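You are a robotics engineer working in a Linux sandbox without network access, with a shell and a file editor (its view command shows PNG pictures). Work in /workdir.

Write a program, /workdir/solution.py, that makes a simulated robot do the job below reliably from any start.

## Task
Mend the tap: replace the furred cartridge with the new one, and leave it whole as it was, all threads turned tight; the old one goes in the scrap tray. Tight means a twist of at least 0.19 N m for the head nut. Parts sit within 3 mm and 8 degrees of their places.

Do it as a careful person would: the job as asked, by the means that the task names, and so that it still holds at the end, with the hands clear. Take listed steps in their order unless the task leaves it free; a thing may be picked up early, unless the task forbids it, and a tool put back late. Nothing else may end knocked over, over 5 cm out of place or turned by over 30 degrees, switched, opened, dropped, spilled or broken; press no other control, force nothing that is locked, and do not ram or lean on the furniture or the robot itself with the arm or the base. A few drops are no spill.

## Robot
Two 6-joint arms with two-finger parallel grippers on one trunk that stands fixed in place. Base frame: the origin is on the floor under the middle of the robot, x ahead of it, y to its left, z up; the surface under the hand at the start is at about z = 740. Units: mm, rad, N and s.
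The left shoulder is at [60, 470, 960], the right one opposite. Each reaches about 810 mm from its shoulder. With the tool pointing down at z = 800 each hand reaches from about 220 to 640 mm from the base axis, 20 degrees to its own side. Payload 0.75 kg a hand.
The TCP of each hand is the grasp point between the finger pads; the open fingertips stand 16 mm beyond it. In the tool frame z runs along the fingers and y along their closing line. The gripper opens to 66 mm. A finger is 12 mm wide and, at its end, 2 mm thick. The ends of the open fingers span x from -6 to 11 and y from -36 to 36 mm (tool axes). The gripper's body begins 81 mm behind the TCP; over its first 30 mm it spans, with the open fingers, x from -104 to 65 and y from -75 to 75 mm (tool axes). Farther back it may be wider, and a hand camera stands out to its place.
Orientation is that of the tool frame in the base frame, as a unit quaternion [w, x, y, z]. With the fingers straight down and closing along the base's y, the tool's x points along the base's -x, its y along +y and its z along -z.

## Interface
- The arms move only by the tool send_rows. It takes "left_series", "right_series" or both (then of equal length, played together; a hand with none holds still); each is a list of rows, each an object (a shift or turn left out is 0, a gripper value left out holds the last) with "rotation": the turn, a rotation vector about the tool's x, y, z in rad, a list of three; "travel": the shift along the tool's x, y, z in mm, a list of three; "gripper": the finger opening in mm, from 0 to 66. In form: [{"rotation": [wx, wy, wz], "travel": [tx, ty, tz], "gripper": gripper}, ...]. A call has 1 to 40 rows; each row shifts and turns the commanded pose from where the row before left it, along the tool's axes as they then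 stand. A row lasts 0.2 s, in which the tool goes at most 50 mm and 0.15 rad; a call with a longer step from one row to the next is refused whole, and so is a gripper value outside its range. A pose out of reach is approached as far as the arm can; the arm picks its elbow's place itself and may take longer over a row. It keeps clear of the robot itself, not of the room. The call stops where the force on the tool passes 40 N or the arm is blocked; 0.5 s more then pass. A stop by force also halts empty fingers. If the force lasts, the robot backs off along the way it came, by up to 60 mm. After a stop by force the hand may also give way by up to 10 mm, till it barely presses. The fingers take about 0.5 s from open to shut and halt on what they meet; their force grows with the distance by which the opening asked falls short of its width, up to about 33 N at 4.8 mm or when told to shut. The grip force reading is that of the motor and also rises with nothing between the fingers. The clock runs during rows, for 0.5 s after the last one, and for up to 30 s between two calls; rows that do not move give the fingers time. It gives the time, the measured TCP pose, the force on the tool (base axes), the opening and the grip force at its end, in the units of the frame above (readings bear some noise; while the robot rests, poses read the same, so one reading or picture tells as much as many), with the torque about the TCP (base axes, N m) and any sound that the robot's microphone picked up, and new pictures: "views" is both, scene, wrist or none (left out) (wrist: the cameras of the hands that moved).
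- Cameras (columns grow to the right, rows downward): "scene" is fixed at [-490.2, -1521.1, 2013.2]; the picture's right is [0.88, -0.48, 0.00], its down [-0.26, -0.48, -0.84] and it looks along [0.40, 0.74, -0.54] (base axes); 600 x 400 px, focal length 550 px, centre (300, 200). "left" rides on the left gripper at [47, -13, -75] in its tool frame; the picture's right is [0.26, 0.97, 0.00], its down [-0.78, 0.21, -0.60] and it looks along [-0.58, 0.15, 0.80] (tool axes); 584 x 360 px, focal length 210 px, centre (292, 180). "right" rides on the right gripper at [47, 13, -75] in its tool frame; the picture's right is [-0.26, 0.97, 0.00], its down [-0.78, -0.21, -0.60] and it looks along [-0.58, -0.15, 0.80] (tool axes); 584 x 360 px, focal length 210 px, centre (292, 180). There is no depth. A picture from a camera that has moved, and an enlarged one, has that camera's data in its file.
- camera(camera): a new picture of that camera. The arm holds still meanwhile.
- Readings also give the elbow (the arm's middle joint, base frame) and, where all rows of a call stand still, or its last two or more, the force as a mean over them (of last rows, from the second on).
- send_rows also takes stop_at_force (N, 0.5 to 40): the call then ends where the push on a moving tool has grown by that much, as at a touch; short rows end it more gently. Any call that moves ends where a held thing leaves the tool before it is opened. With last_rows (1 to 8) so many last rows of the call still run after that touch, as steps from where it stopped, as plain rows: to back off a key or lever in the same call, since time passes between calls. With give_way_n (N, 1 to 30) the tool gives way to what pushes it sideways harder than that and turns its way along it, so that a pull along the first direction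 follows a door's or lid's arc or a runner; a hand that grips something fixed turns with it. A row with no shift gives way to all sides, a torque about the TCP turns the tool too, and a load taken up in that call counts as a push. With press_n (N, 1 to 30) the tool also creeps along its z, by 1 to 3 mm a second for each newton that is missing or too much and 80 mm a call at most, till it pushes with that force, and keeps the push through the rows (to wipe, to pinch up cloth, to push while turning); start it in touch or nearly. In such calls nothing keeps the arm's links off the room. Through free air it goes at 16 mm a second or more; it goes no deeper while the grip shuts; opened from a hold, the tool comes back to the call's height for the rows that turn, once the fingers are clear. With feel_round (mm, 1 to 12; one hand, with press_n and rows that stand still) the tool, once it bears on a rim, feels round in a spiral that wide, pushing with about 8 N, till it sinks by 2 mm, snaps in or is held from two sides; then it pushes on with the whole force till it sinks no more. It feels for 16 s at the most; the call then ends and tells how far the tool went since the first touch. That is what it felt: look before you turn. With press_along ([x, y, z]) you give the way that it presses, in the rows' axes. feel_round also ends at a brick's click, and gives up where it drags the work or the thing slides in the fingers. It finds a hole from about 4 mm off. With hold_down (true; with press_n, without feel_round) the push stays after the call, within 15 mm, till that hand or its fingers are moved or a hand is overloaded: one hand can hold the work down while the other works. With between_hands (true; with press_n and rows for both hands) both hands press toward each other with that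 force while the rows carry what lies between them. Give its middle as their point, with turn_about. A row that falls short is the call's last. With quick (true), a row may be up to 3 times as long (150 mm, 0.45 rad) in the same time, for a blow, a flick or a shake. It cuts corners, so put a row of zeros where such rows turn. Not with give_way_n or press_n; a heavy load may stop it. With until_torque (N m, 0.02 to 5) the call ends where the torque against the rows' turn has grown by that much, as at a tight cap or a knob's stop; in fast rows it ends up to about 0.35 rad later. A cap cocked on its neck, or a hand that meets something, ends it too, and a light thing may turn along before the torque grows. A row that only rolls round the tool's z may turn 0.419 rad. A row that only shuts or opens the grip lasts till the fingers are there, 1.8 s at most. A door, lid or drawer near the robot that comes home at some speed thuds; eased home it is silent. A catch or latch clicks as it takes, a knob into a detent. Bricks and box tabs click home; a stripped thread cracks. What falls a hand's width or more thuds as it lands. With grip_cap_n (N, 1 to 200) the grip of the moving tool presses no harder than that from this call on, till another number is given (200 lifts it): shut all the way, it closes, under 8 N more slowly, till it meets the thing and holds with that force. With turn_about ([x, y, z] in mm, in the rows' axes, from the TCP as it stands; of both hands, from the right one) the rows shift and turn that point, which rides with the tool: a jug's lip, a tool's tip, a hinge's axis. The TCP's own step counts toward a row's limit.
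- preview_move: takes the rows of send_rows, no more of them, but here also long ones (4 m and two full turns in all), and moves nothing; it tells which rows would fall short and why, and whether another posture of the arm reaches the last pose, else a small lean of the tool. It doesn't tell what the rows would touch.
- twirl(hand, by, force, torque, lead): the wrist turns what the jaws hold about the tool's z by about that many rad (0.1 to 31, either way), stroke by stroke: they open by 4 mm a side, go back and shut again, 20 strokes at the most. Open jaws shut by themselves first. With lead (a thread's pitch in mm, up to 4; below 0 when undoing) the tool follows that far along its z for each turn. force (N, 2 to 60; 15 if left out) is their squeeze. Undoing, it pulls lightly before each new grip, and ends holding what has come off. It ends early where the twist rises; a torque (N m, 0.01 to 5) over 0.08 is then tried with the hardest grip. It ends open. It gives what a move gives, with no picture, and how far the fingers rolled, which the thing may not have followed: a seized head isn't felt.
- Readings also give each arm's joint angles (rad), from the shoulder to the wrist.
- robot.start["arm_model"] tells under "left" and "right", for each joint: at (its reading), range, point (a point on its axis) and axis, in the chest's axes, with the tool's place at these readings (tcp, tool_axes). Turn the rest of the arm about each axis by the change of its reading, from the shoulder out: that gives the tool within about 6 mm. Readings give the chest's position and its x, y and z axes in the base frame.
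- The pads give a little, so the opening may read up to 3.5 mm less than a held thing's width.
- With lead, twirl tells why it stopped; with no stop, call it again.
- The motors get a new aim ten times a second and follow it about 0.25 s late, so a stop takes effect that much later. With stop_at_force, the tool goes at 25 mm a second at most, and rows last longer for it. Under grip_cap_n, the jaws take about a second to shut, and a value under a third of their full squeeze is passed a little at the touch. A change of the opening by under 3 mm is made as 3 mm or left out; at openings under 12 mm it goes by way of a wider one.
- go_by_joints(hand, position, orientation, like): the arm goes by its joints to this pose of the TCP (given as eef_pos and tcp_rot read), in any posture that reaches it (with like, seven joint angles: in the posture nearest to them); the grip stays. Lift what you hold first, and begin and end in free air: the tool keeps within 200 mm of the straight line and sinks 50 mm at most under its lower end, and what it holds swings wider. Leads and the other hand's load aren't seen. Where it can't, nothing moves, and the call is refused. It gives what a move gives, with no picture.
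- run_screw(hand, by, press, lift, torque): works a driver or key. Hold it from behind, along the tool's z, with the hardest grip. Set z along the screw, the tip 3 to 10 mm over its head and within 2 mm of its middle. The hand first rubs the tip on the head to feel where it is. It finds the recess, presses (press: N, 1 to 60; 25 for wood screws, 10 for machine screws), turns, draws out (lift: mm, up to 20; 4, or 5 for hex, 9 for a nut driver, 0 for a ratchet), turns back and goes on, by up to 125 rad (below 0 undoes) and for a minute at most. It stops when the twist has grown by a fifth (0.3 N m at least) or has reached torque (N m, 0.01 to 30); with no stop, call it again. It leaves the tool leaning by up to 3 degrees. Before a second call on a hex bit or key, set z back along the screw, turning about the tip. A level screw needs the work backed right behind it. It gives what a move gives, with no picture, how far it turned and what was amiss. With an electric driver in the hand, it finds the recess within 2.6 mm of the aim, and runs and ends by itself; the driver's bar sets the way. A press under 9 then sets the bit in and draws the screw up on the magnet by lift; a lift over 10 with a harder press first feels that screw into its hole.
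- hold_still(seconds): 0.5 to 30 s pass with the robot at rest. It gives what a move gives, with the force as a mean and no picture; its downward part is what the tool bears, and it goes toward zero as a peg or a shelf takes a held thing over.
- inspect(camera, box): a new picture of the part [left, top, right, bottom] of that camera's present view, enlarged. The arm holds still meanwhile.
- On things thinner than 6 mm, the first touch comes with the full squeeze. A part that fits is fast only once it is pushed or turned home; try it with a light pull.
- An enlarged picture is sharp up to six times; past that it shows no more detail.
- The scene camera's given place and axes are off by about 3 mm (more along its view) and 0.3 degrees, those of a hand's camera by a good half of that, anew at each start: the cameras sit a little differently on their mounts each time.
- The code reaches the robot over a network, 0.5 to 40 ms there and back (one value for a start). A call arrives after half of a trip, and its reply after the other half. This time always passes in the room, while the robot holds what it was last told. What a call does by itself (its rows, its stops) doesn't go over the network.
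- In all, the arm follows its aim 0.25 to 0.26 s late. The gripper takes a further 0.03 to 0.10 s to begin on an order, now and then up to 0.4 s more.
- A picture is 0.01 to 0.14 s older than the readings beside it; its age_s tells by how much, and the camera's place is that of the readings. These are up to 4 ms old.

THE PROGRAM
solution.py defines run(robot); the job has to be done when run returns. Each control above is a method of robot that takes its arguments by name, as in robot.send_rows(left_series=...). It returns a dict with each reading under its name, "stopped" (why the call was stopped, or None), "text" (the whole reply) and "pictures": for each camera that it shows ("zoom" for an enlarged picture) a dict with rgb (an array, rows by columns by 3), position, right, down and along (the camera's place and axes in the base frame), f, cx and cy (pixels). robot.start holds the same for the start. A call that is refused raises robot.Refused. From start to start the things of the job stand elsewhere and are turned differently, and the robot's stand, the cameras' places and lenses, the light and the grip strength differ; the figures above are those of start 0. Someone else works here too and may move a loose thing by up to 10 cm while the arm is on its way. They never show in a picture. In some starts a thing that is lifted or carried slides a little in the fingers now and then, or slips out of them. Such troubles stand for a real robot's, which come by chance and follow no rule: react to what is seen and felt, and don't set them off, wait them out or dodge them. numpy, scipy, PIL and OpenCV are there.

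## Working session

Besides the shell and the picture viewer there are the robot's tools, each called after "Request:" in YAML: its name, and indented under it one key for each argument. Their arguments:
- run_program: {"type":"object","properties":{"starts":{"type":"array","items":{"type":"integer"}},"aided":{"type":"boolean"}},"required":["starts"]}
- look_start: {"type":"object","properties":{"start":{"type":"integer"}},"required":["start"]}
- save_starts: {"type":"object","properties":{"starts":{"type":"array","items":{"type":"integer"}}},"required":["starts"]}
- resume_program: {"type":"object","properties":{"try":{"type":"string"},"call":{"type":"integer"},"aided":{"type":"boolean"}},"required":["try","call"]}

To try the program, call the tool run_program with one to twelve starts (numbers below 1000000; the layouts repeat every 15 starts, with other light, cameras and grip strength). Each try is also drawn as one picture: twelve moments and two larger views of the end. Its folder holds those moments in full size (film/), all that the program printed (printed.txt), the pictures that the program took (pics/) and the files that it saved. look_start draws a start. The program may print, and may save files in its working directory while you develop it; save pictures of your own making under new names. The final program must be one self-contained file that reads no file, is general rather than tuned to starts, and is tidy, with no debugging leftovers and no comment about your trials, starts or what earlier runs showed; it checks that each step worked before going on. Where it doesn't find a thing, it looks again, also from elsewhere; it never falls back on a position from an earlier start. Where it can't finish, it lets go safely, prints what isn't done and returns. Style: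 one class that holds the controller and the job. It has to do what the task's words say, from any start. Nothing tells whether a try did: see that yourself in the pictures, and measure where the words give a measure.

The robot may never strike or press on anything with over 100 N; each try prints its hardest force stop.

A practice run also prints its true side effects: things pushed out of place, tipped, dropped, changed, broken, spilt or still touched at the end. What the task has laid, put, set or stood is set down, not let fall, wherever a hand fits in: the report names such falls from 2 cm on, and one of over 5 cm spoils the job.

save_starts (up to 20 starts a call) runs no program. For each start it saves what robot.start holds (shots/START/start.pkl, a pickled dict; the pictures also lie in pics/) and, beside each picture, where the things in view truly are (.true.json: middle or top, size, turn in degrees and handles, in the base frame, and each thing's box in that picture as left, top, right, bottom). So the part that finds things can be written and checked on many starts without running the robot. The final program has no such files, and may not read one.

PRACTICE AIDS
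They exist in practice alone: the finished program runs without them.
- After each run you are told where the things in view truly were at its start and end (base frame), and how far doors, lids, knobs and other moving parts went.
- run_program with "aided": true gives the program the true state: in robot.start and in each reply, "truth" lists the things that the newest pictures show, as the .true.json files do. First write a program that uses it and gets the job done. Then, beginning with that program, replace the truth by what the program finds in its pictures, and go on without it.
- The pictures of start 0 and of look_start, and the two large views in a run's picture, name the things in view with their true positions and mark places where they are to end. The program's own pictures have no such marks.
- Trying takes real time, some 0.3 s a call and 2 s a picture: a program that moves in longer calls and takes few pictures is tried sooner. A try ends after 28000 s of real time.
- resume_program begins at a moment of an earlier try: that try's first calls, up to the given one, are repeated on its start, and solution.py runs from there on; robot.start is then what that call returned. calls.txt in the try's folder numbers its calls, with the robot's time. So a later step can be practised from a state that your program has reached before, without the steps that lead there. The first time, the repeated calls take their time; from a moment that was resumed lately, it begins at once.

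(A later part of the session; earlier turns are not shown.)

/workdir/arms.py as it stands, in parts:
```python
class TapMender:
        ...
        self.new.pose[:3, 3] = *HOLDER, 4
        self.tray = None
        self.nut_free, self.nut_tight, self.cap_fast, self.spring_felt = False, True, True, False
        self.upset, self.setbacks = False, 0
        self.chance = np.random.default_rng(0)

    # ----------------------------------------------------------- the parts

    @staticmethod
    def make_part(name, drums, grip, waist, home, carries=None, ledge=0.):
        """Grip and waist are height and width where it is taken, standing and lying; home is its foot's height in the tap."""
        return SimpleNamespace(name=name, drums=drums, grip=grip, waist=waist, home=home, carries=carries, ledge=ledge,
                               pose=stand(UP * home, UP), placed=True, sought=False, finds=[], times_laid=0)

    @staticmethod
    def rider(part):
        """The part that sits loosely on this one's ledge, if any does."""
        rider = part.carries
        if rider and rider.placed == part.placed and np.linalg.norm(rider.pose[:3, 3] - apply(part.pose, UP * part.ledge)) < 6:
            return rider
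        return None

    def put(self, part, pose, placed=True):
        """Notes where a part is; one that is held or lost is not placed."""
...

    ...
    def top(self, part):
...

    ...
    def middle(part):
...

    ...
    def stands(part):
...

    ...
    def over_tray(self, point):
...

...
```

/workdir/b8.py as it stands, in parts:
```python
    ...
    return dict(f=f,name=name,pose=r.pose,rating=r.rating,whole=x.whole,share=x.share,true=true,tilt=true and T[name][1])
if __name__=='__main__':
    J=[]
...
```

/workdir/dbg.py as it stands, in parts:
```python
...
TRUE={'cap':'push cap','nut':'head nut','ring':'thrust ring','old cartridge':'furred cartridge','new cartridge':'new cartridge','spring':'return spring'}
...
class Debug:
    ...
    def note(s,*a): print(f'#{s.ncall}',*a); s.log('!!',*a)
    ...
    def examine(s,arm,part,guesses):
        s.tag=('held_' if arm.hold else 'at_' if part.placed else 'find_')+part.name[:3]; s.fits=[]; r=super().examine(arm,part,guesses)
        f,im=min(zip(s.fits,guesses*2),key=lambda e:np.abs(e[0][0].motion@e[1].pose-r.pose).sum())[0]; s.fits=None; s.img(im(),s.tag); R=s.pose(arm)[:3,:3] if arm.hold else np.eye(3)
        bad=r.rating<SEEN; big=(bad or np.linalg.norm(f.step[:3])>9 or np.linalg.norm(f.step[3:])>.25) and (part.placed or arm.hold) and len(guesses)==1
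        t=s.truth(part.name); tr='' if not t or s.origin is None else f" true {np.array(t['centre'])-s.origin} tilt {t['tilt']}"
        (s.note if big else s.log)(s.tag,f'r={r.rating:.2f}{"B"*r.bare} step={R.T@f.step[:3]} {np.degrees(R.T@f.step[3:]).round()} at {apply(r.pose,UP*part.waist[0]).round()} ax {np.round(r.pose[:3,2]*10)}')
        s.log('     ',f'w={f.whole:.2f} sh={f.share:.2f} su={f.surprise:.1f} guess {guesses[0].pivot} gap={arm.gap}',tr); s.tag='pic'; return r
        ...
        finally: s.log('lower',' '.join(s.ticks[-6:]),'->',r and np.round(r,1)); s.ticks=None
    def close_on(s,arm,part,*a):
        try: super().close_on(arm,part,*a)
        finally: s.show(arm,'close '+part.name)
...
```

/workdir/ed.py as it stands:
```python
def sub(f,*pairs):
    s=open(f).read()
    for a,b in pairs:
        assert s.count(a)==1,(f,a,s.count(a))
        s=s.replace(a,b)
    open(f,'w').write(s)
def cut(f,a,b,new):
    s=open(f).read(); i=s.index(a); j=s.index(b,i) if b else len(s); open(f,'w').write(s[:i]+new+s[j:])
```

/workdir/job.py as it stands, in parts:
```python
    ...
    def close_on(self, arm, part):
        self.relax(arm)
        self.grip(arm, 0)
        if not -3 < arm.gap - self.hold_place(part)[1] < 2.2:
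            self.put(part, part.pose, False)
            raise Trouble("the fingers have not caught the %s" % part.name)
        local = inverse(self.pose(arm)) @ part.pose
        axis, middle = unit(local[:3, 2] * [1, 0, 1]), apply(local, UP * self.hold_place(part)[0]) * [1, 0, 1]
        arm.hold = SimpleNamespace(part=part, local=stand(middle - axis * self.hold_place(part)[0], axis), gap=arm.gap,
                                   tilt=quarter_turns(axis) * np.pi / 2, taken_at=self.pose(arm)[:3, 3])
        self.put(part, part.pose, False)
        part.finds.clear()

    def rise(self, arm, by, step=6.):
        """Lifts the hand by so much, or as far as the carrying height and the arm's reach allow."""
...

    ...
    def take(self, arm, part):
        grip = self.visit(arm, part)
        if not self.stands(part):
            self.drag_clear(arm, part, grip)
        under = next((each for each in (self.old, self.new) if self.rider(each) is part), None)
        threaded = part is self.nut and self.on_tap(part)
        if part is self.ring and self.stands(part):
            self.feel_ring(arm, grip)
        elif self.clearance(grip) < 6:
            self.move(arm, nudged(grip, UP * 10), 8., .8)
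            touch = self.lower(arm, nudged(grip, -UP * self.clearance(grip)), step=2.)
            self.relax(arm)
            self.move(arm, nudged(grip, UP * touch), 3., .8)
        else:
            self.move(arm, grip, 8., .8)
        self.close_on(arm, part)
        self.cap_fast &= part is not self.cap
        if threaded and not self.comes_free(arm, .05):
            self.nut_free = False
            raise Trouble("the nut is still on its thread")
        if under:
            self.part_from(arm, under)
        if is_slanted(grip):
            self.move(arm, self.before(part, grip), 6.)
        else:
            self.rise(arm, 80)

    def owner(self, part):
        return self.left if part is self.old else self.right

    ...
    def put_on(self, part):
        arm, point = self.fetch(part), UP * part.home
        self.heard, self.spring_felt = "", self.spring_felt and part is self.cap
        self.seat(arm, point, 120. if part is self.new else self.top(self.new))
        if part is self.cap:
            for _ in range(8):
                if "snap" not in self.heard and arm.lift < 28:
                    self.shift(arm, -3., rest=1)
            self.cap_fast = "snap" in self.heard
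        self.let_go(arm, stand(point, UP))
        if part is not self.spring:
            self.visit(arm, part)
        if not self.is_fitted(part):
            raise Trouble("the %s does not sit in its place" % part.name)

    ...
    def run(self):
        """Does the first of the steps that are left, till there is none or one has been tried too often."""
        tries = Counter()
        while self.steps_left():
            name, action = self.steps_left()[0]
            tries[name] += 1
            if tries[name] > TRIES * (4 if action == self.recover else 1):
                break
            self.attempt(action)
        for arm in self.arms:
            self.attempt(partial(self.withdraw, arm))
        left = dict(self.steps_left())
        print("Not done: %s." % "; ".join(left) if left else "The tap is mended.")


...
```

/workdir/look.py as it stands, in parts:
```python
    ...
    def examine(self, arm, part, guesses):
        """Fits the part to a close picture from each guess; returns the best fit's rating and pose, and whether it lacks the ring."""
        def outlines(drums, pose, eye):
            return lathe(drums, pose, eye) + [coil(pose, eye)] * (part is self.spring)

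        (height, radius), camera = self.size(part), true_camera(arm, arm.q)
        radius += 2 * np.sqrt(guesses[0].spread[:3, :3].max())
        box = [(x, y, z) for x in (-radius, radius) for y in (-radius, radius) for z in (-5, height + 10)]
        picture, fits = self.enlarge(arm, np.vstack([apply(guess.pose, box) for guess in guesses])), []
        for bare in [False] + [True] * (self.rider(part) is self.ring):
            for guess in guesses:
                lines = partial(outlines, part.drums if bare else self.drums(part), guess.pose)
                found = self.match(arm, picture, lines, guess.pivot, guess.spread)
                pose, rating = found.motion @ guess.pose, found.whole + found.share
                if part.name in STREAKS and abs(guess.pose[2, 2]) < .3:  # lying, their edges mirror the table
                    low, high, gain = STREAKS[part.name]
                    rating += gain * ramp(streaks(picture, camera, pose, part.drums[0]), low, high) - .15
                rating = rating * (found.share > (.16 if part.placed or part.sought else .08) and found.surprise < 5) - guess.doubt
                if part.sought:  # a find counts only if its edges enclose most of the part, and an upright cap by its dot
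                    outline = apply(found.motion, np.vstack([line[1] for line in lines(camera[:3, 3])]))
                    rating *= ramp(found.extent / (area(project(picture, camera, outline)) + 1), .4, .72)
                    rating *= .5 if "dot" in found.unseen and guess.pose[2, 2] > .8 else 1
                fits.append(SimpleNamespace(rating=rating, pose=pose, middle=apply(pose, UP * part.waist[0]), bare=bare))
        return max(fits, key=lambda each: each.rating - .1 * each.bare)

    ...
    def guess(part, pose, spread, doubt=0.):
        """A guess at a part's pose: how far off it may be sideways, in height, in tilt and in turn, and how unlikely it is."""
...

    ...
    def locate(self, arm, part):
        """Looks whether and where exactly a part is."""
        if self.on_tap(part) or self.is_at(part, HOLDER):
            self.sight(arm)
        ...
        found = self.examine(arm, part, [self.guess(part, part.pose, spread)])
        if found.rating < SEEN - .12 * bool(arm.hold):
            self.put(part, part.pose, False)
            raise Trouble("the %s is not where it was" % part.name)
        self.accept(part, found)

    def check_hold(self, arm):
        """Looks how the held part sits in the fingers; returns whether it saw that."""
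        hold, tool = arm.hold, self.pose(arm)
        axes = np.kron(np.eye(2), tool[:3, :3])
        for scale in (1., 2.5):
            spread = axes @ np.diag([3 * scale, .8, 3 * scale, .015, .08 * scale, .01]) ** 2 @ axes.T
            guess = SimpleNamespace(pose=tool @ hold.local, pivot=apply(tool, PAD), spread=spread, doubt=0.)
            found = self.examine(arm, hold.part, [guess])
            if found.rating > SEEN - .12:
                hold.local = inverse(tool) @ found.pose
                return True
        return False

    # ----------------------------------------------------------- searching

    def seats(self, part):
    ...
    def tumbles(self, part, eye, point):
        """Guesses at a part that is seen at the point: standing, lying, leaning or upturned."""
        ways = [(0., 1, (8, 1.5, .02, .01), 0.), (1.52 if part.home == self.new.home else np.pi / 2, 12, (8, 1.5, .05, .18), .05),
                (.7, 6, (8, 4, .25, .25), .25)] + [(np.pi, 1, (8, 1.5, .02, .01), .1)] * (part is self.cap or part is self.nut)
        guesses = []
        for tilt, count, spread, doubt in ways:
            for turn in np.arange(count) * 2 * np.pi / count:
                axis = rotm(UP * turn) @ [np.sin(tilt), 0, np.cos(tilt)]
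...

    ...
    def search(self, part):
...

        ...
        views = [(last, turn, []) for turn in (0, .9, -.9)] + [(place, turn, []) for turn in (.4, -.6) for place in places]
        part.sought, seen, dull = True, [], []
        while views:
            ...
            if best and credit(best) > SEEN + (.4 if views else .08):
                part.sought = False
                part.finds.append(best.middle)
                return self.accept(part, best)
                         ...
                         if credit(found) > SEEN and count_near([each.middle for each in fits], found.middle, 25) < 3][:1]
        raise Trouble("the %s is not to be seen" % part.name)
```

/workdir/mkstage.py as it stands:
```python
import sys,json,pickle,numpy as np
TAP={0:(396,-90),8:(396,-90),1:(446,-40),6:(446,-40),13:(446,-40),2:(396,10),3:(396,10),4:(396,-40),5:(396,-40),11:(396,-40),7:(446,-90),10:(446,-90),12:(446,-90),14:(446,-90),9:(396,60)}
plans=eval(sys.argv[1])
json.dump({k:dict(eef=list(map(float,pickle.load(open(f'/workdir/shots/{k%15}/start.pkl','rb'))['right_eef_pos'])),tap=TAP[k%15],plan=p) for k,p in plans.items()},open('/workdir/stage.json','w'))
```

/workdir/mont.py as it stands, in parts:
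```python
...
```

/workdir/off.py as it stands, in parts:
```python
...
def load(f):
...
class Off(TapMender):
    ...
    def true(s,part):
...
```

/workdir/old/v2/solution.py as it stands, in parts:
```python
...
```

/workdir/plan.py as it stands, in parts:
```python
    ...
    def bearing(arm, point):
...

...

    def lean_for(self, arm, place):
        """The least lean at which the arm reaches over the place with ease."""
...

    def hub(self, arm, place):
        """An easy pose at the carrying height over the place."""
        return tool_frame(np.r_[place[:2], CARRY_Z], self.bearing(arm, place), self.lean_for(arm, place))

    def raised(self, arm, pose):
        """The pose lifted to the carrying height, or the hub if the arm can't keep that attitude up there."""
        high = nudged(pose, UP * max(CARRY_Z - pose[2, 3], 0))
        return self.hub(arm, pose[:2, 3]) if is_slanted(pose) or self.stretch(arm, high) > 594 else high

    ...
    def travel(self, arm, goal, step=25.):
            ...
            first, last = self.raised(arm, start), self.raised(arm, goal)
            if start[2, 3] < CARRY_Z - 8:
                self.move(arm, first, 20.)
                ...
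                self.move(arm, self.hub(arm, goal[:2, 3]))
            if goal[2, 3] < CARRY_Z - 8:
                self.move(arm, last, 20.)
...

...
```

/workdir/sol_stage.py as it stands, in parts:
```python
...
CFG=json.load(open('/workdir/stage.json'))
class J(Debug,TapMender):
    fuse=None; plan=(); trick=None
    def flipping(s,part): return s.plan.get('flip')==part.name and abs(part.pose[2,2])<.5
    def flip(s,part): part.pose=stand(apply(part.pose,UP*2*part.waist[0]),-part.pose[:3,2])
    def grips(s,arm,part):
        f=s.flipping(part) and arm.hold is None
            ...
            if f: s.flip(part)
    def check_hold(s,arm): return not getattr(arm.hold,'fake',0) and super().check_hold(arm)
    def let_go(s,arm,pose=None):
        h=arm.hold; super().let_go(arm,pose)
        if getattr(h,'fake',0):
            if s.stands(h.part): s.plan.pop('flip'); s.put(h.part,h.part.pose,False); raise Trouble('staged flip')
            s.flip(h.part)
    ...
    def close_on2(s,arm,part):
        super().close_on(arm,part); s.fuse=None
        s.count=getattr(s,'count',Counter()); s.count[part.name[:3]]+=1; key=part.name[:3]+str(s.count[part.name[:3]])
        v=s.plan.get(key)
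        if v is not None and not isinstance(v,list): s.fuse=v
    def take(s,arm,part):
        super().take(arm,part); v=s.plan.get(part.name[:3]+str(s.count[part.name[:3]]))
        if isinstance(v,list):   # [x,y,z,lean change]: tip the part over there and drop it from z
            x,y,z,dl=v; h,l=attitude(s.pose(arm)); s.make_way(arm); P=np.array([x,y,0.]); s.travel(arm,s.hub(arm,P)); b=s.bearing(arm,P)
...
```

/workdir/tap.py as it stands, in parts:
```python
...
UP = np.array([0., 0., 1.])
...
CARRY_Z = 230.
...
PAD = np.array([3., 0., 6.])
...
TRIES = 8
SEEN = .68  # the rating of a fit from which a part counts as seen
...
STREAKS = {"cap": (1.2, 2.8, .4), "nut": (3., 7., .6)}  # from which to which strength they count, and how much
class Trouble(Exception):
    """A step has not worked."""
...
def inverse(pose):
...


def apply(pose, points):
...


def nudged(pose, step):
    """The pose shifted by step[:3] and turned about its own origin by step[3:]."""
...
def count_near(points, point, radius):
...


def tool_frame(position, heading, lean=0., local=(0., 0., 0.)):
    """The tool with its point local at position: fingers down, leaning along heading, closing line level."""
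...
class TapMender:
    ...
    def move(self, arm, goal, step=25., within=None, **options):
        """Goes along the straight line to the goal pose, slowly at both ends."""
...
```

Request:
run_program:
  starts: [2,6,8,10]
  aided: true

```text
start 2: the program ran to its end; ended at 4298 s after 1920 calls; force stops 0; side effects: none; picture: runs/035_start2/film.png
truly, at the start (base frame, mm): new cartridge middle [446.0, -125.0, 789.0], turned -90.0 degrees; head nut middle [396.0, 10.0, 871.0], turned -90.0 degrees; push cap middle [396.0, 10.0, 904.0], turned -90.0 degrees; scrap top [358.0, 209.0, 744.0], turned -87.0 degrees; scrap tray middle [358.0, 209.0, 755.0], turned -87.0 degrees; leaflet middle [624.0, 89.0, 873.0], turned -86.0 degrees; blue connector middle [398.0, -374.0, 748.0], turned -90.0 degrees; blue tube middle [270.0, -410.0, 743.0]
truly, at the end (base frame, mm): new cartridge middle [396.0, 11.0, 871.0], turned -74.0 degrees; thrust ring middle [396.0, 11.0, 877.0], turned -90.0 degrees; return spring middle [314.0, -153.0, 753.0], turned -42.0 degrees; head nut middle [293.0, -177.0, 765.0], turned -42.0 degrees; push cap middle [328.0, -123.0, 758.0], turned -93.0 degrees; furred cartridge middle [358.0, 207.0, 789.0], turned -78.0 degrees; scrap top [358.0, 209.0, 744.0], turned -87.0 degrees; blue tube middle [270.0, -410.0, 743.0]; scrap tray middle [358.0, 209.0, 755.0], turned -87.0 degrees; blue connector middle [398.0, -374.0, 748.0], turned -90.0 degrees; blue connector middle [398.0, -446.0, 748.0], turned -90.0 degrees; pink connector middle [398.0, -504.0, 748.0], turned -90.0 degrees
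#159 STAGED drop nut from [-136. -218.   51.]
#161 staged | take_off>fetch
#368 FOUND nut [-111. -197.   19.] [ 0.  0. 10.] (array([-103., -187.,   25.]), 124)
#533 at_nut r=0.45 step=[-0.8  7.5 -0.4] [ 1. -0. -0.] at [-112. -189.   15.] ax [ 0. -0. 10.]
#533 nut is not where it was | put_on>fetch>take>visit>locate
#724 nut is not to be seen | search
#761 FOUND spr [-114. -184.   11.] [ 0. -0. 10.] (array([ -82., -163.,   13.]), 122)
#949 nut is not to be seen | search
#1144 nut is not to be seen | search
#1335 nut is not to be seen | search
#1531 nut is not to be seen | search
#1724 nut is not to be seen | search
#1915 nut is not to be seen | search
Not done: find the nut; fit the nut; tighten the nut; fit the spring; check the spring; fit the cap.
calls 1920

start 6: the program ran to its end; ended at 635 s after 523 calls; force stops 0; side effects: none; picture: runs/035_start6/film.png
truly, at the start (base frame, mm): new cartridge middle [496.0, -175.0, 789.0], turned -90.0 degrees; head nut middle [446.0, -40.0, 871.0], turned -90.0 degrees; push cap middle [446.0, -40.0, 904.0], turned -90.0 degrees; scrap top [481.0, 167.0, 744.0], turned -98.0 degrees; scrap tray middle [481.0, 167.0, 755.0], turned -98.0 degrees; leaflet middle [705.0, -52.0, 873.0], turned -89.0 degrees
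truly, at the end (base frame, mm): return spring middle [447.0, -39.0, 896.0], turned -73.0 degrees; head nut middle [446.0, -40.0, 871.0], turned -72.0 degrees; push cap middle [446.0, -40.0, 904.0], turned -94.0 degrees; furred cartridge middle [480.0, 162.0, 789.0], turned -101.0 degrees; scrap top [482.0, 167.0, 744.0], turned -98.0 degrees; blue tube middle [320.0, -460.0, 743.0]; blue connector middle [448.0, -424.0, 748.0], turned -90.0 degrees; blue connector middle [448.0, -496.0, 748.0], turned -90.0 degrees; scrap tray middle [482.0, 167.0, 755.0], turned -98.0 degrees; pink connector middle [448.0, -554.0, 748.0], turned -90.0 degrees
#45 right arm cannot reach that far | take_off>fetch>travel>move
The tap is mended.
calls 523

start 8: the program ran to its end; ended at 1704 s after 1160 calls; force stops 0; side effects: none; picture: runs/035_start8/film.png
truly, at the start (base frame, mm): new cartridge middle [446.0, -225.0, 789.0], turned -90.0 degrees; head nut middle [396.0, -90.0, 871.0], turned -90.0 degrees; push cap middle [396.0, -90.0, 904.0], turned -90.0 degrees; scrap top [399.0, 80.0, 744.0], turned -96.0 degrees; scrap tray middle [399.0, 80.0, 755.0], turned -96.0 degrees; leaflet middle [600.0, -177.0, 873.0], turned -88.0 degrees
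truly, at the end (base frame, mm): new cartridge middle [396.0, -89.0, 871.0], turned -102.0 degrees; return spring middle [396.0, -89.0, 896.0], turned -114.0 degrees; head nut middle [396.0, -90.0, 872.0], turned -63.0 degrees; push cap middle [396.0, -90.0, 904.0], turned 148.0 degrees; furred cartridge middle [399.0, 74.0, 789.0], turned -111.0 degrees; scrap top [400.0, 79.0, 744.0], turned -96.0 degrees; blue tube middle [270.0, -510.0, 743.0]; blue connector middle [398.0, -474.0, 748.0], turned -90.0 degrees; blue connector middle [398.0, -546.0, 748.0], turned -90.0 degrees; scrap tray middle [400.0, 79.0, 755.0], turned -96.0 degrees; leaflet middle [600.0, -177.0, 873.0], turned -88.0 degrees; pink connector middle [398.0, -604.0, 748.0], turned -90.0 degrees
#9 sight l at [-60. 105. 249.] ok=False good=100 whole=0.32 shift=[ 0.1 -0.2 -0. ] rot=[-0.1 -0.   0. ]
#137 STAGED drop nut from [-28. -34. 201.]
#139 staged | take_off>set_aside>set_down>bring>travel
#169 FOUND nut [-146. -204.   19.] [ 9. -5.  0.] (array([-146., -202.,   21.]), 90)
#357 spring is not to be seen | search
#523 held_nut r=0.00 step=[ 0.4  0.3 -3.7] [-0. -0.  0.] at [ -70. -137.   58.] ax [-0.  2. 10.]
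#524 held_nut r=0.00 step=[ 0.5  0.3 -3.7] [ 0.  0. -0.] at [ -70. -137.   58.] ax [-0.  2. 10.]
#543 at_nut r=1.23 step=[-0.7 -9.1  1.3] [-0.  0. -0.] at [ -71. -143.   19.] ax [ 0.  0. 10.]
#826 FOUND spr [-120. -512.    7.] [7. 7. 1.] (array([-122., -512.,    9.]), 90)
#930 at_cap r=1.55 step=[ -1.  -18.9   0.3] [ 0.  0. -0.] at [ -70. -232.   19.] ax [ 0. -0. 10.]
#966 held_cap r=0.00 step=[ 5.7  0.1 -0.2] [ 1. -1.  0.] at [  5. -10. 210.] ax [-0.  0. 10.]
#967 held_cap r=0.53 step=[21.3  1.  19.1] [ 0. -2.  0.] at [ -6. -22. 191.] ax [-0. -0. 10.]
#967 cap is not seen in the fingers | put_on>seat
#986 at_cap r=0.00 step=[-10.6 -14.8  -0.6] [ 1. -2.  0.] at [ -81. -188.   18.] ax [-0. -0. 10.]
#986 cap is not where it was | recover>set_aside>set_down>visit>locate
#1008 FOUND cap [ -84. -183.   18.] [8. 6. 0.] (array([ -85., -183.,   19.]), 89)
The tap is mended.
calls 1160

start 10: the program ran to its end; ended at 4680 s after 1115 calls; force stops 0; side effects: none; picture: runs/035_start10/film.png
truly, at the start (base frame, mm): new cartridge middle [496.0, -225.0, 789.0], turned -90.0 degrees; head nut middle [446.0, -90.0, 871.0], turned -90.0 degrees; push cap middle [446.0, -90.0, 904.0], turned -90.0 degrees; scrap top [410.0, 117.0, 744.0], turned -112.0 degrees; scrap tray middle [410.0, 117.0, 755.0], turned -112.0 degrees; blue connector middle [448.0, -474.0, 748.0], turned -90.0 degrees; leaflet middle [690.0, -123.0, 873.0], turned -101.0 degrees; blue tube middle [320.0, -510.0, 743.0]; blue connector middle [448.0, -546.0, 748.0], turned -90.0 degrees
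truly, at the end (base frame, mm): new cartridge middle [439.0, -187.0, 756.0], turned -9.0 degrees; thrust ring middle [440.0, -144.0, 762.0], turned -70.0 degrees; return spring middle [319.0, -227.0, 786.0], turned -19.0 degrees; head nut middle [319.0, -227.0, 761.0], turned -19.0 degrees; push cap middle [379.0, -283.0, 758.0], turned -105.0 degrees; furred cartridge middle [411.0, 116.0, 789.0], turned -124.0 degrees; scrap top [410.0, 117.0, 744.0], turned -112.0 degrees; blue tube middle [320.0, -510.0, 743.0]; blue connector middle [448.0, -474.0, 748.0], turned -90.0 degrees; scrap tray middle [410.0, 117.0, 755.0], turned -112.0 degrees; blue connector middle [448.0, -546.0, 748.0], turned -90.0 degrees; pink connector middle [448.0, -604.0, 748.0], turned -90.0 degrees
#296 STAGED drop new from [ -2.   2. 152.]
#298 staged | put_on>seat>bring>travel>move
#321 FOUND new [ -7. -98.  17.] [ 0. 10.  1.] (array([ -7., -97.,  16.]), 84)
#327 at_new r=0.63B step=[ 0.4  0.1 -0.6] [ 3. -0. -1.] at [  -6. -102.   15.] ax [ 0. 10.  2.]
#327 new cartridge is not where it was | put_on>fetch>take>visit>locate
#354 FOUND new [ -7. -98.  16.] [ 0. 10.  1.] (array([ -7., -97.,  16.]), 84)
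#360 at_new r=0.64B step=[ 0.5 -0.  -1. ] [ 3. -0.  0.] at [  -7. -102.   15.] ax [ 0. 10.  1.]
#360 new cartridge is not where it was | put_on>fetch>take>visit>locate
#575 FOUND new [ -6. -97.  16.] [ 0. 10.  1.] (array([ -7., -97.,  16.]), 84)
#582 at_new r=0.63B step=[-0.3 -0.4 -1. ] [ 3. -0. -0.] at [  -7. -102.   15.] ax [ 0. 10.  2.]
#582 new cartridge is not where it was | put_on>fetch>take>visit>locate
#660 FOUND new [ -8. -97.  16.] [-0. 10.  1.] (array([ -7., -97.,  16.]), 84)
#666 at_new r=0.65B step=[ 0.3 -1.9 -1.4] [ 3.  0. -1.] at [  -7. -103.   14.] ax [ 0. 10.  2.]
#666 new cartridge is not where it was | put_on>fetch>take>visit>locate
#880 FOUND new [ -9. -98.  17.] [-0. 10.  1.] (array([ -7., -97.,  16.]), 84)
#887 at_new r=0.65B step=[ 2.1 -0.2 -1.3] [ 5. -0. -1.] at [  -7. -103.   15.] ax [ 0. 10.  2.]
#887 new cartridge is not where it was | put_on>fetch>take>visit>locate
#965 FOUND new [ -7. -98.  17.] [ 0. 10.  1.] (array([ -7., -97.,  16.]), 84)
#971 at_new r=0.62B step=[-0.1 -0.7 -0.8] [ 2. -0.  0.] at [  -7. -103.   15.] ax [ 0. 10.  1.]
#971 new cartridge is not where it was | put_on>fetch>take>visit>locate
#1035 FOUND new [ -9. -97.  16.] [-0. 10.  1.] (array([ -7., -97.,  16.]), 84)
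#1041 at_new r=0.64B step=[ 2.2 -0.7 -1.2] [ 3. -0. -1.] at [  -7. -103.   15.] ax [ 0. 10.  2.]
#1041 new cartridge is not where it was | put_on>fetch>take>visit>locate
#1114 FOUND new [ -7. -98.  16.] [ 0. 10.  1.] (array([ -7., -97.,  16.]), 84)
Not done: fit the new cartridge; fit the ring; fit the nut; tighten the nut; fit the spring; check the spring; fit the cap.
calls 1115
```

```bash
cd /workdir/runs && python3 ../mont.py /tmp/a.png 3 0.66 035_start2/dbg/0533* 035_start10/dbg/0327* 035_start8/dbg/0523* 035_start8/dbg/0930* 035_start8/dbg/0966* 035_start8/dbg/0967*; grep -A1 -E "^#(523|966|967|327) " 035_start8/log.txt 035_start10/log.txt | grep "w=" | cut -c1-150; grep -E "^#9[3-6][0-9] " 035_start8/log.txt | cut -c1-140
```

```text
035_start8/log.txt:#523       w=0.74 sh=0.00 su=1.3 guess [ -70.5 -132.1   55.6] gap=41.5  true [ -70. -136.   63.] tilt 8
035_start8/log.txt:#966       w=0.18 sh=0.04 su=2.0 guess [  9.5  -5.  208.8] gap=37.3  true [ -1. -19. 187.] tilt 65
035_start8/log.txt:#967       w=0.37 sh=0.17 su=4.0 guess [  9.5  -5.  208.8] gap=37.3  true [ -1. -19. 187.] tilt 65
035_start10/log.txt:#327       w=0.36 sh=0.27 su=1.3 guess [  -6.7 -102.1   16.1] gap=51.7  true [ -7. -97.  16.] tilt 84
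#930 !! at_cap r=1.55 step=[ -1.  -18.9   0.3] [ 0.  0. -0.] at [ -70. -232.   19.] ax [ 0. -0. 10.]
#930       w=0.66 sh=0.90 su=3.2 guess [ -68.6 -212.6   18.3] gap=58.9  true [ -70. -231.   18.] tilt 0
#935 at_cap r=1.57 step=[ 0.1 -0.1 -0.2] [-0.  0.  0.] at [ -69. -232.   18.] ax [ 0.  0. 10.]
#935       w=0.68 sh=0.89 su=0.2 guess [ -69.6 -231.5   18.6] gap=58.9  true [ -70. -231.   18.] tilt 0
#952 lower 7(3,2|4) 5(3,2|4) 3(4,3|3) 1(4,3|3) -1(3,2|5) -1(3,2|12) -> -0.8
#960 t=1440 close cap r p=[ -65.9 -228.6   22.8] Fz=-0.3 Tz=0.02 gap=37.8 q=[0.53, 0.35, 2.28, -0.03, 0.49, 0.0]
#965 sight r at [ 11.  -3. 215.] ok=True good=90 whole=0.44 shift=[-0.  -0.1 -0.1] rot=[-0.  0.  0.]
#966 !! held_cap r=0.00 step=[ 5.7  0.1 -0.2] [ 1. -1.  0.] at [  5. -10. 210.] ax [-0.  0. 10.]
#966       w=0.18 sh=0.04 su=2.0 guess [  9.5  -5.  208.8] gap=37.3  true [ -1. -19. 187.] tilt 65
#967 !! held_cap r=0.53 step=[21.3  1.  19.1] [ 0. -2.  0.] at [ -6. -22. 191.] ax [-0. -0. 10.]
#967       w=0.37 sh=0.17 su=4.0 guess [  9.5  -5.  208.8] gap=37.3  true [ -1. -19. 187.] tilt 65
#967 Trouble: the cap is not seen in the fingers in put_on>seat
#967 ==== recover  t=1451
```

View /tmp/a.png

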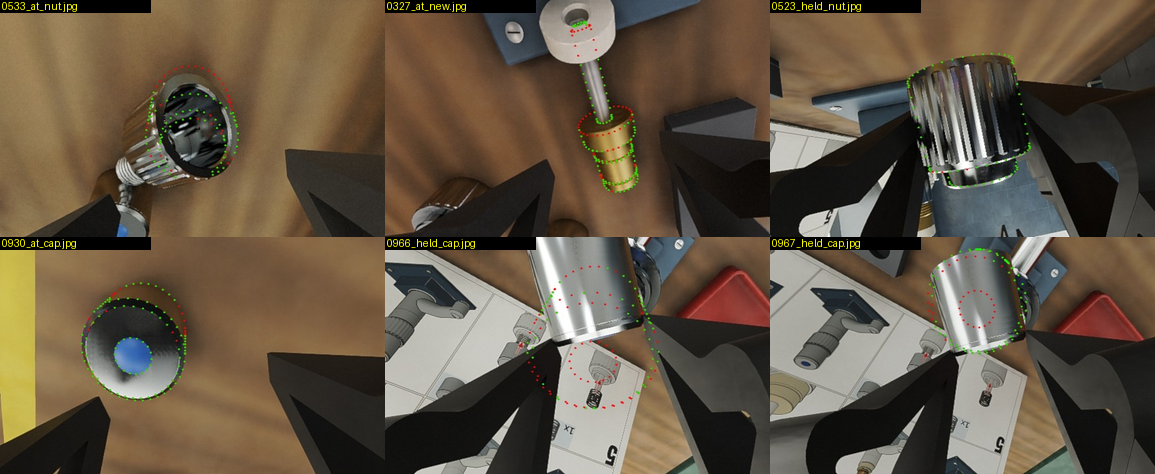

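```bash
cd /workdir && python3 tr.py 035_start8 959 966 80 | cut -c1-150; python3 - <<'E'
import pickle
d=pickle.load(open('/workdir/runs/035_start8/trace.pkl','rb'))
for t in d['trace']:
    if 959<=t['n']<=967:
        c=[x for x in t['r'].get('truth') or [] if x['name']=='push cap']
        print(t['n'],t['r']['time'],t['r']['right_finger_gap'],t['r']['right_finger_force'],c and (c[0]['centre'],c[0]['tilt']))
E
```

```text
959 r 1 [ -67 -229   23] [ 0.53 -0.  ] q [ 0.53  0.35  2.28 -0.03  0.49  0.  ] dc 0.02 Fz -0.6 g 58.9 
960 r 1 [ -66 -229   23] [0.53 0.  ] q [ 0.53  0.35  2.28 -0.03  0.49  0.  ] dc 0.02 Fz -0.3 g 37.8 
961 r 17 [ -66 -228  103] [0.53 0.  ] q [ 0.54  0.11  2.24 -0.03  0.76  0.01] dc 0.02 Fz -5.9 g 37.7 
962 r 8 [ -68 -230  229] [0.52 0.  ] q [ 0.54 -0.14  2.04 -0.04  1.21  0.02] dc 0.02 Fz -5.0 g 37.4 
963 r 16 [  8  -5 228] [ 0.83 -0.01] q [ 0.86  0.56  1.07 -0.06  1.5   0.04] dc 0.02 Fz -2.9 g 37.2 
964 r 2 [ 11  -3 215] [0.85 0.01] q [ 0.86  0.56  1.11 -0.07  1.43  0.03] dc 0.03 Fz 12.4 g 37.3 
959 1439.0 58.9 0.0 ([326.0, -321.0, 758.0], 0)
960 1440.5 37.8 27.9 ([327.0, -320.0, 759.0], 0)
961 1444.4 37.7 28.2 ([326.0, -320.0, 812.0], 1)
962 1446.6 37.4 27.5 ([324.0, -322.0, 936.0], 0)
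963 1450.4 37.2 27.0 ([396.0, -105.0, 936.0], 31)
964 1451.3 37.3 26.8 ([395.0, -108.0, 928.0], 63)Traceback (most recent call last):
  File "<stdin>", line 6, in <module>
KeyError: 'time'
```

```bash
cd /workdir && cat > _t.py <<'E'
import pickle,glob,zlib,numpy as np,tap
from tap import *
from dbg import TRUE
np.set_printoptions(precision=0,suppress=True)
n=0;runs=0
for f in sorted(glob.glob('runs/0[23]*_start*/trace.pkl')):
    try: d=pickle.load(open(f,'rb'))
    except Exception: continue
    if not d['trace'] or not any(t['r'].get('truth') for t in d['trace'][:20]): continue
    runs+=1; prev={}
    for t in d['trace']:
        if t['control']!='send_rows': continue
        side='left' if 'left_series' in t['kw'] else 'right'; r=t['r']; force=r[side+'_finger_force']; p=np.array(r[side+'_eef_pos']); gap=r[side+'_finger_gap']
        w,x,y,z=r[side+'_tcp_rot']; R=Rotation.from_quat([x,y,z,w]).as_matrix()
        T={x['name']:np.array(x['centre']) for x in r.get('truth') or [] if x['name'] in TRUE.values()}
        opened=any('gripper' in row for row in t['kw'][side+'_series'])
        if side in prev and not opened:
            name,off,p0,g0,tc=prev[side]
            if name in T:
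                o=R.T@(T[name]-p)
                if np.linalg.norm(o-off)>8 and 'until_torque' not in t['kw']: print(f[5:-10],t['n'],name,'slide',o-off,'z',round(p0[2]-740),'->',round(p[2]-740),'xy',round(np.linalg.norm((p-p0)[:2])),'gap',g0,gap,'t since grip %.1f'%(r.get('time',0)-tc))
                prev[side]=(name,o,p,gap,tc)
            if gap<2: prev.pop(side)
        elif opened:
            prev.pop(side,None)
            if force>10 and gap>3 and T:
                W={'push cap':37,'head nut':42.3,'thrust ring':29,'return spring':17.6,'new cartridge':8,'furred cartridge':8}
                name=min(T,key=lambda k:np.linalg.norm(T[k]-p)+10*abs(W[k]-gap)); prev[side]=(name,R.T@(T[name]-p),p,gap,r.get('time',0)); n+=1
print(runs,'runs',n,'grips')
E
python3 _t.py 2>&1 | cut -c1-130 | tail -30
```

```text
033_start5 330 furred cartridge slide [-14.   0.  -7.] z 235 -> 216 xy 107 gap 32.4 32.4 t since grip 26.1
033_start5 376 furred cartridge slide [7. 4. 3.] z 220 -> 222 xy 297 gap 32.4 32.4 t since grip 11.5
033_start5 380 furred cartridge slide [ -1. -10.   2.] z 226 -> 249 xy 208 gap 32.4 32.4 t since grip 19.1
033_start5 382 furred cartridge slide [ 1. 10. -1.] z 249 -> 224 xy 215 gap 32.4 32.4 t since grip 22.7
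033_start5 386 furred cartridge slide [ -1. -10.   1.] z 226 -> 248 xy 216 gap 32.4 32.4 t since grip 30.1
033_start5 388 furred cartridge slide [ 1. 10. -1.] z 248 -> 225 xy 216 gap 32.4 32.4 t since grip 34.0
033_start6 655 thrust ring slide [13. -5. -1.] z 230 -> 54 xy 14 gap 29.6 29.6 t since grip 17.4
033_start6 953 push cap slide [-2. 12. -8.] z 62 -> 229 xy 5 gap 37.2 37.2 t since grip 12.3
034_start10 247 furred cartridge slide [-5. -5. -4.] z 232 -> 227 xy 217 gap 7.8 7.8 t since grip 6.9
034_start10 422 push cap slide [21.  2. 77.] z 20 -> 99 xy 1 gap 29.2 29.6 t since grip 4.0
034_start10 423 push cap slide [ 35.   4. 123.] z 99 -> 228 xy 0 gap 29.6 29.6 t since grip 12.3
034_start10 424 push cap slide [-87. 167.  19.] z 228 -> 228 xy 174 gap 29.6 29.6 t since grip 15.1
034_start10 425 push cap slide [ -28.   -3. -173.] z 228 -> 54 xy 0 gap 29.6 29.6 t since grip 18.7
034_start10 427 push cap slide [ -3.  -3. -20.] z 54 -> 33 xy 3 gap 29.6 29.6 t since grip 20.7
034_start10 1108 push cap slide [-0.  0. 53.] z 22 -> 65 xy 31 gap 29.6 29.6 t since grip 2.8
034_start10 1109 push cap slide [-97. -85. 154.] z 65 -> 228 xy 9 gap 29.6 29.6 t since grip 8.9
034_start10 1110 push cap slide [ 151. -152.   -6.] z 228 -> 222 xy 183 gap 29.6 29.6 t since grip 11.9
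034_start10 1111 push cap slide [ -32.   22. -116.] z 222 -> 76 xy 11 gap 29.6 29.6 t since grip 15.8
034_start5 357 furred cartridge slide [8. 5. 4.] z 224 -> 232 xy 125 gap 29.4 29.7 t since grip 10.5
035_start10 255 furred cartridge slide [-7. -4. -6.] z 238 -> 228 xy 217 gap 7.8 7.8 t since grip 7.6
035_start10 261 furred cartridge slide [-5.  3. -6.] z 252 -> 223 xy 19 gap 7.8 7.8 t since grip 17.8
035_start8 115 head nut slide [ 2.  0. 12.] z 144 -> 154 xy 1 gap 43.1 43.1 t since grip 11.7
035_start8 522 head nut slide [-6. -7. -5.] z 224 -> 55 xy 9 gap 41.5 41.5 t since grip 14.1
035_start8 858 return spring slide [ 4. 11.  0.] z 41 -> 218 xy 15 gap 17.9 17.9 t since grip 8.6
035_start8 859 return spring slide [ 2. -8. -1.] z 218 -> 230 xy 363 gap 17.9 17.5 t since grip 13.9
035_start8 961 push cap slide [ 2.  3. 27.] z 21 -> 101 xy 2 gap 37.8 37.7 t since grip 3.9
035_start8 963 push cap slide [10. -4. -2.] z 228 -> 226 xy 241 gap 37.4 37.2 t since grip 9.9
035_start8 964 push cap slide [ 7. -1. -5.] z 226 -> 213 xy 4 gap 37.2 37.3 t since grip 10.8
035_start8 1081 push cap slide [ 7. -3.  6.] z 50 -> 228 xy 1 gap 38.0 38.0 t since grip 12.2
62 runs 873 grips
```

```bash
cd /workdir && sed -i 's/if np.linalg.norm(o-off)>8 and .until_torque. not in t\[.kw.\]:/if abs(W[name]-g0)<2.2 and (((o-off)[2]>7 and np.abs((o-off)[:2]).max()<.5*(o-off)[2] and not(name=="head nut" and p0[2]-740>125 and p[2]-740<165)) or gap<2):/' _t.py && python3 _t.py 2>&1 | cut -c1-130 | tail -30; grep -l "slipped" runs/*/printed.txt | tr '\n' ' '
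```

```text
022_start11 246 furred cartridge slide [ 6.  1. 24.] z 173 -> 215 xy 0 gap 8.0 8.0 t since grip 4.9
022_start11 247 furred cartridge slide [-67. -34.  49.] z 215 -> 216 xy 86 gap 8.0 0.0 t since grip 7.2
023_start13 151 head nut slide [12. -3. 60.] z 148 -> 209 xy 0 gap 42.3 0.0 t since grip 3.6
024_start16 141 head nut slide [12. -1. 62.] z 145 -> 208 xy 2 gap 42.7 0.0 t since grip 3.8
024_start20 42 push cap slide [ 4. -0. 11.] z 218 -> 49 xy 1 gap 36.3 36.3 t since grip 9.2
029_start2 345 thrust ring slide [ 4.  1. 79.] z 24 -> 103 xy 1 gap 29.7 29.7 t since grip 4.0
029_start2 373 thrust ring slide [ 5. -0. 77.] z 25 -> 103 xy 1 gap 29.7 29.7 t since grip 4.0
029_start2 374 thrust ring slide [  9.   3. 127.] z 103 -> 230 xy 0 gap 29.7 29.7 t since grip 6.8
029_start4 464 head nut slide [ 17. -31.  74.] z 27 -> 102 xy 3 gap 42.7 0.0 t since grip 4.0
029_start9 47 push cap slide [12. -3. 32.] z 197 -> 229 xy 0 gap 37.2 0.0 t since grip 2.1
029_start9 406 thrust ring slide [-52.  -1.  95.] z 231 -> 126 xy 1 gap 28.6 0.0 t since grip 18.2
031_start0 45 push cap slide [124. -28.   6.] z 231 -> 125 xy 25 gap 37.0 0.0 t since grip 9.9
031_start0 294 new cartridge slide [ 2. -3. 13.] z 86 -> 166 xy 2 gap 7.8 8.0 t since grip 3.9
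032_start9 46 push cap slide [ 4. -2. 16.] z 169 -> 228 xy 1 gap 36.5 37.2 t since grip 3.1
035_start8 961 push cap slide [ 2.  3. 27.] z 21 -> 101 xy 2 gap 37.8 37.7 t since grip 3.9
62 runs 873 grips
runs/022_start11/printed.txt runs/023_start13/printed.txt runs/024_start16/printed.txt runs/029_start1/printed.txt runs/029_start2/printed.txt runs/029_start4/printed.txt runs/029_start9/printed.txt runs/031_start0/printed.txt 
```

```bash
cd /workdir && python3 - <<'E'
from ed import *
cut('look.py','    def check_hold(self','    # ----------------------------------------------------------- searching','''    def check_hold(self, arm):
        """Looks how the held part sits in the fingers and whether it has slid down in them; returns whether it saw that."""
        hold, tool, guesses = arm.hold, self.pose(arm), []
        axes, pose = np.kron(np.eye(2), tool[:3, :3]), tool @ hold.local
        for slide, scale, doubt in ((0, 1., 0.), (0, 2.5, .08), (12, 1.5, .08), (24, 1.5, .08)):
            spread = axes @ np.diag([3 * scale, .8, 3 * scale, .015, .08 * scale, .01]) ** 2 @ axes.T
            guesses.append(SimpleNamespace(pose=nudged(pose, -UP * slide), pivot=apply(tool, PAD), spread=spread, doubt=doubt))
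        found = self.examine(arm, hold.part, guesses)
        if found.rating < SEEN - .12:
            return False
        hold.local = inverse(tool) @ found.pose
        hold.slide += apply(pose, UP * hold.part.waist[0])[2] - found.middle[2]
        return True

''')
sub('look.py',("(found.share > (.16 if part.placed or part.sought else .08) and found.surprise < 5)","((found.share > .16 or held) and found.surprise < 5)"),
("""        radius += 2 * np.sqrt(guesses[0].spread[:3, :3].max())
""","""        radius, held = radius + 2 * np.sqrt(guesses[0].spread[:3, :3].max()), bool(arm.hold) and arm.hold.part is part
"""),
("if part.name in STREAKS and abs(guess.pose[2, 2]) < .3:","if part.name in STREAKS and abs(guess.pose[2, 2]) < .65:"),
("""        if found.rating < SEEN - .12 * bool(arm.hold):
""","""        if found.rating < SEEN - .11 * (bool(arm.hold) + (not self.stands(part)) + min(count_near(part.finds, found.middle, 10), 2)):
"""),
("""        ways = [(0., 1, (8, 1.5, .02, .01), 0.), (1.52 if part.home == self.new.home else np.pi / 2, 12, (8, 1.5, .05, .18), .05),
                (.7, 6, (8, 4, .25, .25), .25)] + [(np.pi, 1, (8, 1.5, .02, .01), .1)] * (part is self.cap or part is self.nut)
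""","""        ways = [(0., 1, (8, 1.5, .02, .01), 0.), (1.52 if part.home == self.new.home else np.pi / 2, 12, (8, 1.5, .05, .18), .05),
                (.7, 6, (8, 4, .25, .25), .25)]
        ways += [(np.pi, 1, (8, 1.5, .02, .01), .1)] * (part is self.cap or part is self.nut)
        ways += [(2.24, 10, (8, 1.5, .08, .22), .1)] * (part is self.nut)
"""),
("standing, lying, leaning or upturned.","standing, lying, leaning, upturned or tipped onto its neck."),
("part.sought, seen, dull = True, [], []","part.sought, seen, dull = part.sought + 1, [], []"),
("                part.sought = False\n","                part.sought = 0\n"),
("""        raise Trouble("the %s is not to be seen" % part.name)
""","""        for other in self.parts:  # an unproven find on the table may be this part
            if other.finds and other.placed and self.top(other) < 50 and not self.over_tray(self.middle(other)):
                self.put(other, other.pose, False)
                other.sought = 1
        raise Trouble("the %s is not to be seen" % part.name)
"""))
sub('arms.py',("sought=False","sought=0"))
sub('plan.py',("    def lean_for(self",'''    @staticmethod
    def carry_z(arm):
        """The carrying height, which grows where a held part has slid down."""
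        return CARRY_Z + (max(arm.hold.slide - 4, 0) if arm.hold else 0)

    def lean_for(self'''),
("return tool_frame(np.r_[place[:2], CARRY_Z], self.bearing(arm, place)","return tool_frame(np.r_[place[:2], self.carry_z(arm)], self.bearing(arm, place)"),
("max(CARRY_Z - pose[2, 3], 0))","max(self.carry_z(arm) - pose[2, 3], 0))"),
("            if start[2, 3] < CARRY_Z - 8:","            if start[2, 3] < self.carry_z(arm) - 8:"),
("            if goal[2, 3] < CARRY_Z - 8:","            if goal[2, 3] < self.carry_z(arm) - 8:"))
sub('job.py',("gap=arm.gap,\n                                   tilt=","gap=arm.gap, slide=0.,\n                                   tilt="),
("""        else:
            self.rise(arm, 80)
""","""        else:
            self.rise(arm, 80)
        self.check_hold(arm)
"""),
("""        self.heard, self.spring_felt =""","""        if arm.hold.slide > 14:
            raise Trouble("the %s has slid in the fingers" % part.name)
        self.heard, self.spring_felt ="""),
("if tries[name] > TRIES * (4 if action == self.recover else 1):","if tries[name] > TRIES * (4 if action == self.recover else 1) or any(part.sought > 3 for part in self.parts):"))
sub('sol_stage.py',("class J(Debug,TapMender):\n","""class J(Debug,TapMender):
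    def scan(s,*a):
        if s.ncall>1000: raise RuntimeError('too long')
        return super().scan(*a)
"""))
sub('dbg.py',("big=(bad or","big=(bad or"),("and (part.placed or arm.hold) and len(guesses)==1","and (part.placed or arm.hold) and len(guesses) in(1,4)"),
("    def close_on(s,arm,part,*a):","""    def check_hold(s,arm):
        a=arm.hold.slide; r=super().check_hold(arm)
        if abs(arm.hold.slide-a)>5: s.note('slide',arm.hold.part.name[:3],round(arm.hold.slide))
        return r
    def close_on(s,arm,part,*a):"""))
E
./build.sh; cat > b10.py <<'E'
from off import *
from multiprocessing import Pool
def job(f):
    d=load(f)
    if not d['hold'] or d['origin'] is None: return
    s=Off(d); name,local=d['hold']; p=s.part[name[:3]]
    if name[:3]!=f[-7:-4]: return
    s.arm.hold=SimpleNamespace(part=p,local=local.copy(),slide=0.); R=[]; ex=s.examine
    def examine(*a): R.append(ex(*a)); return R[-1]
    s.examine=examine; ok=s.check_hold(s.arm); t=s.true(p)
    if t: return f,name,R[0].rating,s.arm.hold.slide,apply(R[0].pose,UP*max(x[1] for x in p.drums)/2)-t[0]
if __name__=='__main__':
    R=[r for r in Pool(2).map(job,sorted(glob.glob('runs/03[1-5]_start*/shots/*held_*')),4) if r]
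    for n in TRUE:
        S=[r for r in R if r[1]==n]; print(n,len(S),np.percentile([r[2] for r in S],[0,10,50]).round(2).tolist())
    for r in R:
        if r[2]<.6 or abs(r[3])>5 or np.linalg.norm(r[4])>7: print(r[0][5:-4].replace('/shots/',' '),round(r[2],2),round(r[3]),r[4].round())
E
time OMP_NUM_THREADS=1 python3 b10.py
```

```text
cap 76 [0.24, 0.64, 0.8]
nut 33 [0.51, 0.71, 0.96]
ring 24 [0.96, 1.05, 1.18]
old cartridge 20 [0.92, 1.14, 1.3]
new cartridge 22 [0.61, 0.89, 1.12]
spring 7 [1.0, 1.01, 1.08]
031_start0 0261_held_old 1.35 6 [-1. -1. -1.]
031_start0 0299_held_new 1.16 12 [-0. -1.  2.]
032_start1 0411_held_nut 0.51 0 [-0.  1. -1.]
032_start1 0656_held_spr 1.14 -5 [2. 9. 3.]
032_start9 0049_held_cap 1.68 16 [-0.  1.  0.]
032_start9 0050_held_cap 1.66 16 [-0.  1.  0.]
033_start6 1195_held_cap 0.58 2 [ 2.  2. -3.]
033_start6 1372_held_cap 0.59 3 [ 2.  2. -4.]
035_start8 0966_held_cap 0.24 0 [ 6.  9. 22.]
035_start8 0967_held_cap 0.41 0 [-3. -1. -6.]
real	1m23.158s
user	2m42.153s
sys	0m0.908s
```

```bash
cd /workdir && python3 - <<'E'
from ed import *
sub('sol_stage.py',("""        super().close_on(arm,part); s.fuse=None
        s.count=getattr(s,'count',Counter()); s.count[part.name[:3]]+=1; key=part.name[:3]+str(s.count[part.name[:3]])
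""","""        s.count=getattr(s,'count',Counter()); s.count[part.name[:3]]+=1; key=part.name[:3]+str(s.count[part.name[:3]])
        up=s.plan.get('slid',{}).get(key,0)
        if up: s.move(arm,nudged(s.pose(arm),UP*up),6.,.8); s.note('STAGED slide',key,up)
        super().close_on(arm,part); s.fuse=None
        if up: arm.hold.local=inverse(s.pose(arm))@nudged(s.pose(arm)@arm.hold.local,UP*up)
"""))
E
python3 mkstage.py "{2:{'nut1':[-120,-200,60,-1.15],'flip':'nut'},10:{'new1':290},4:{'cap1':[-130,-170,50,-1.15],'flip':'cap'},7:{'slid':{'cap1':24,'nut1':20,'old1':22,'new1':22,'cap2':24,'nut2':11}}}"; cp sol_stage.py solution.py
```

```text
(no output)
```

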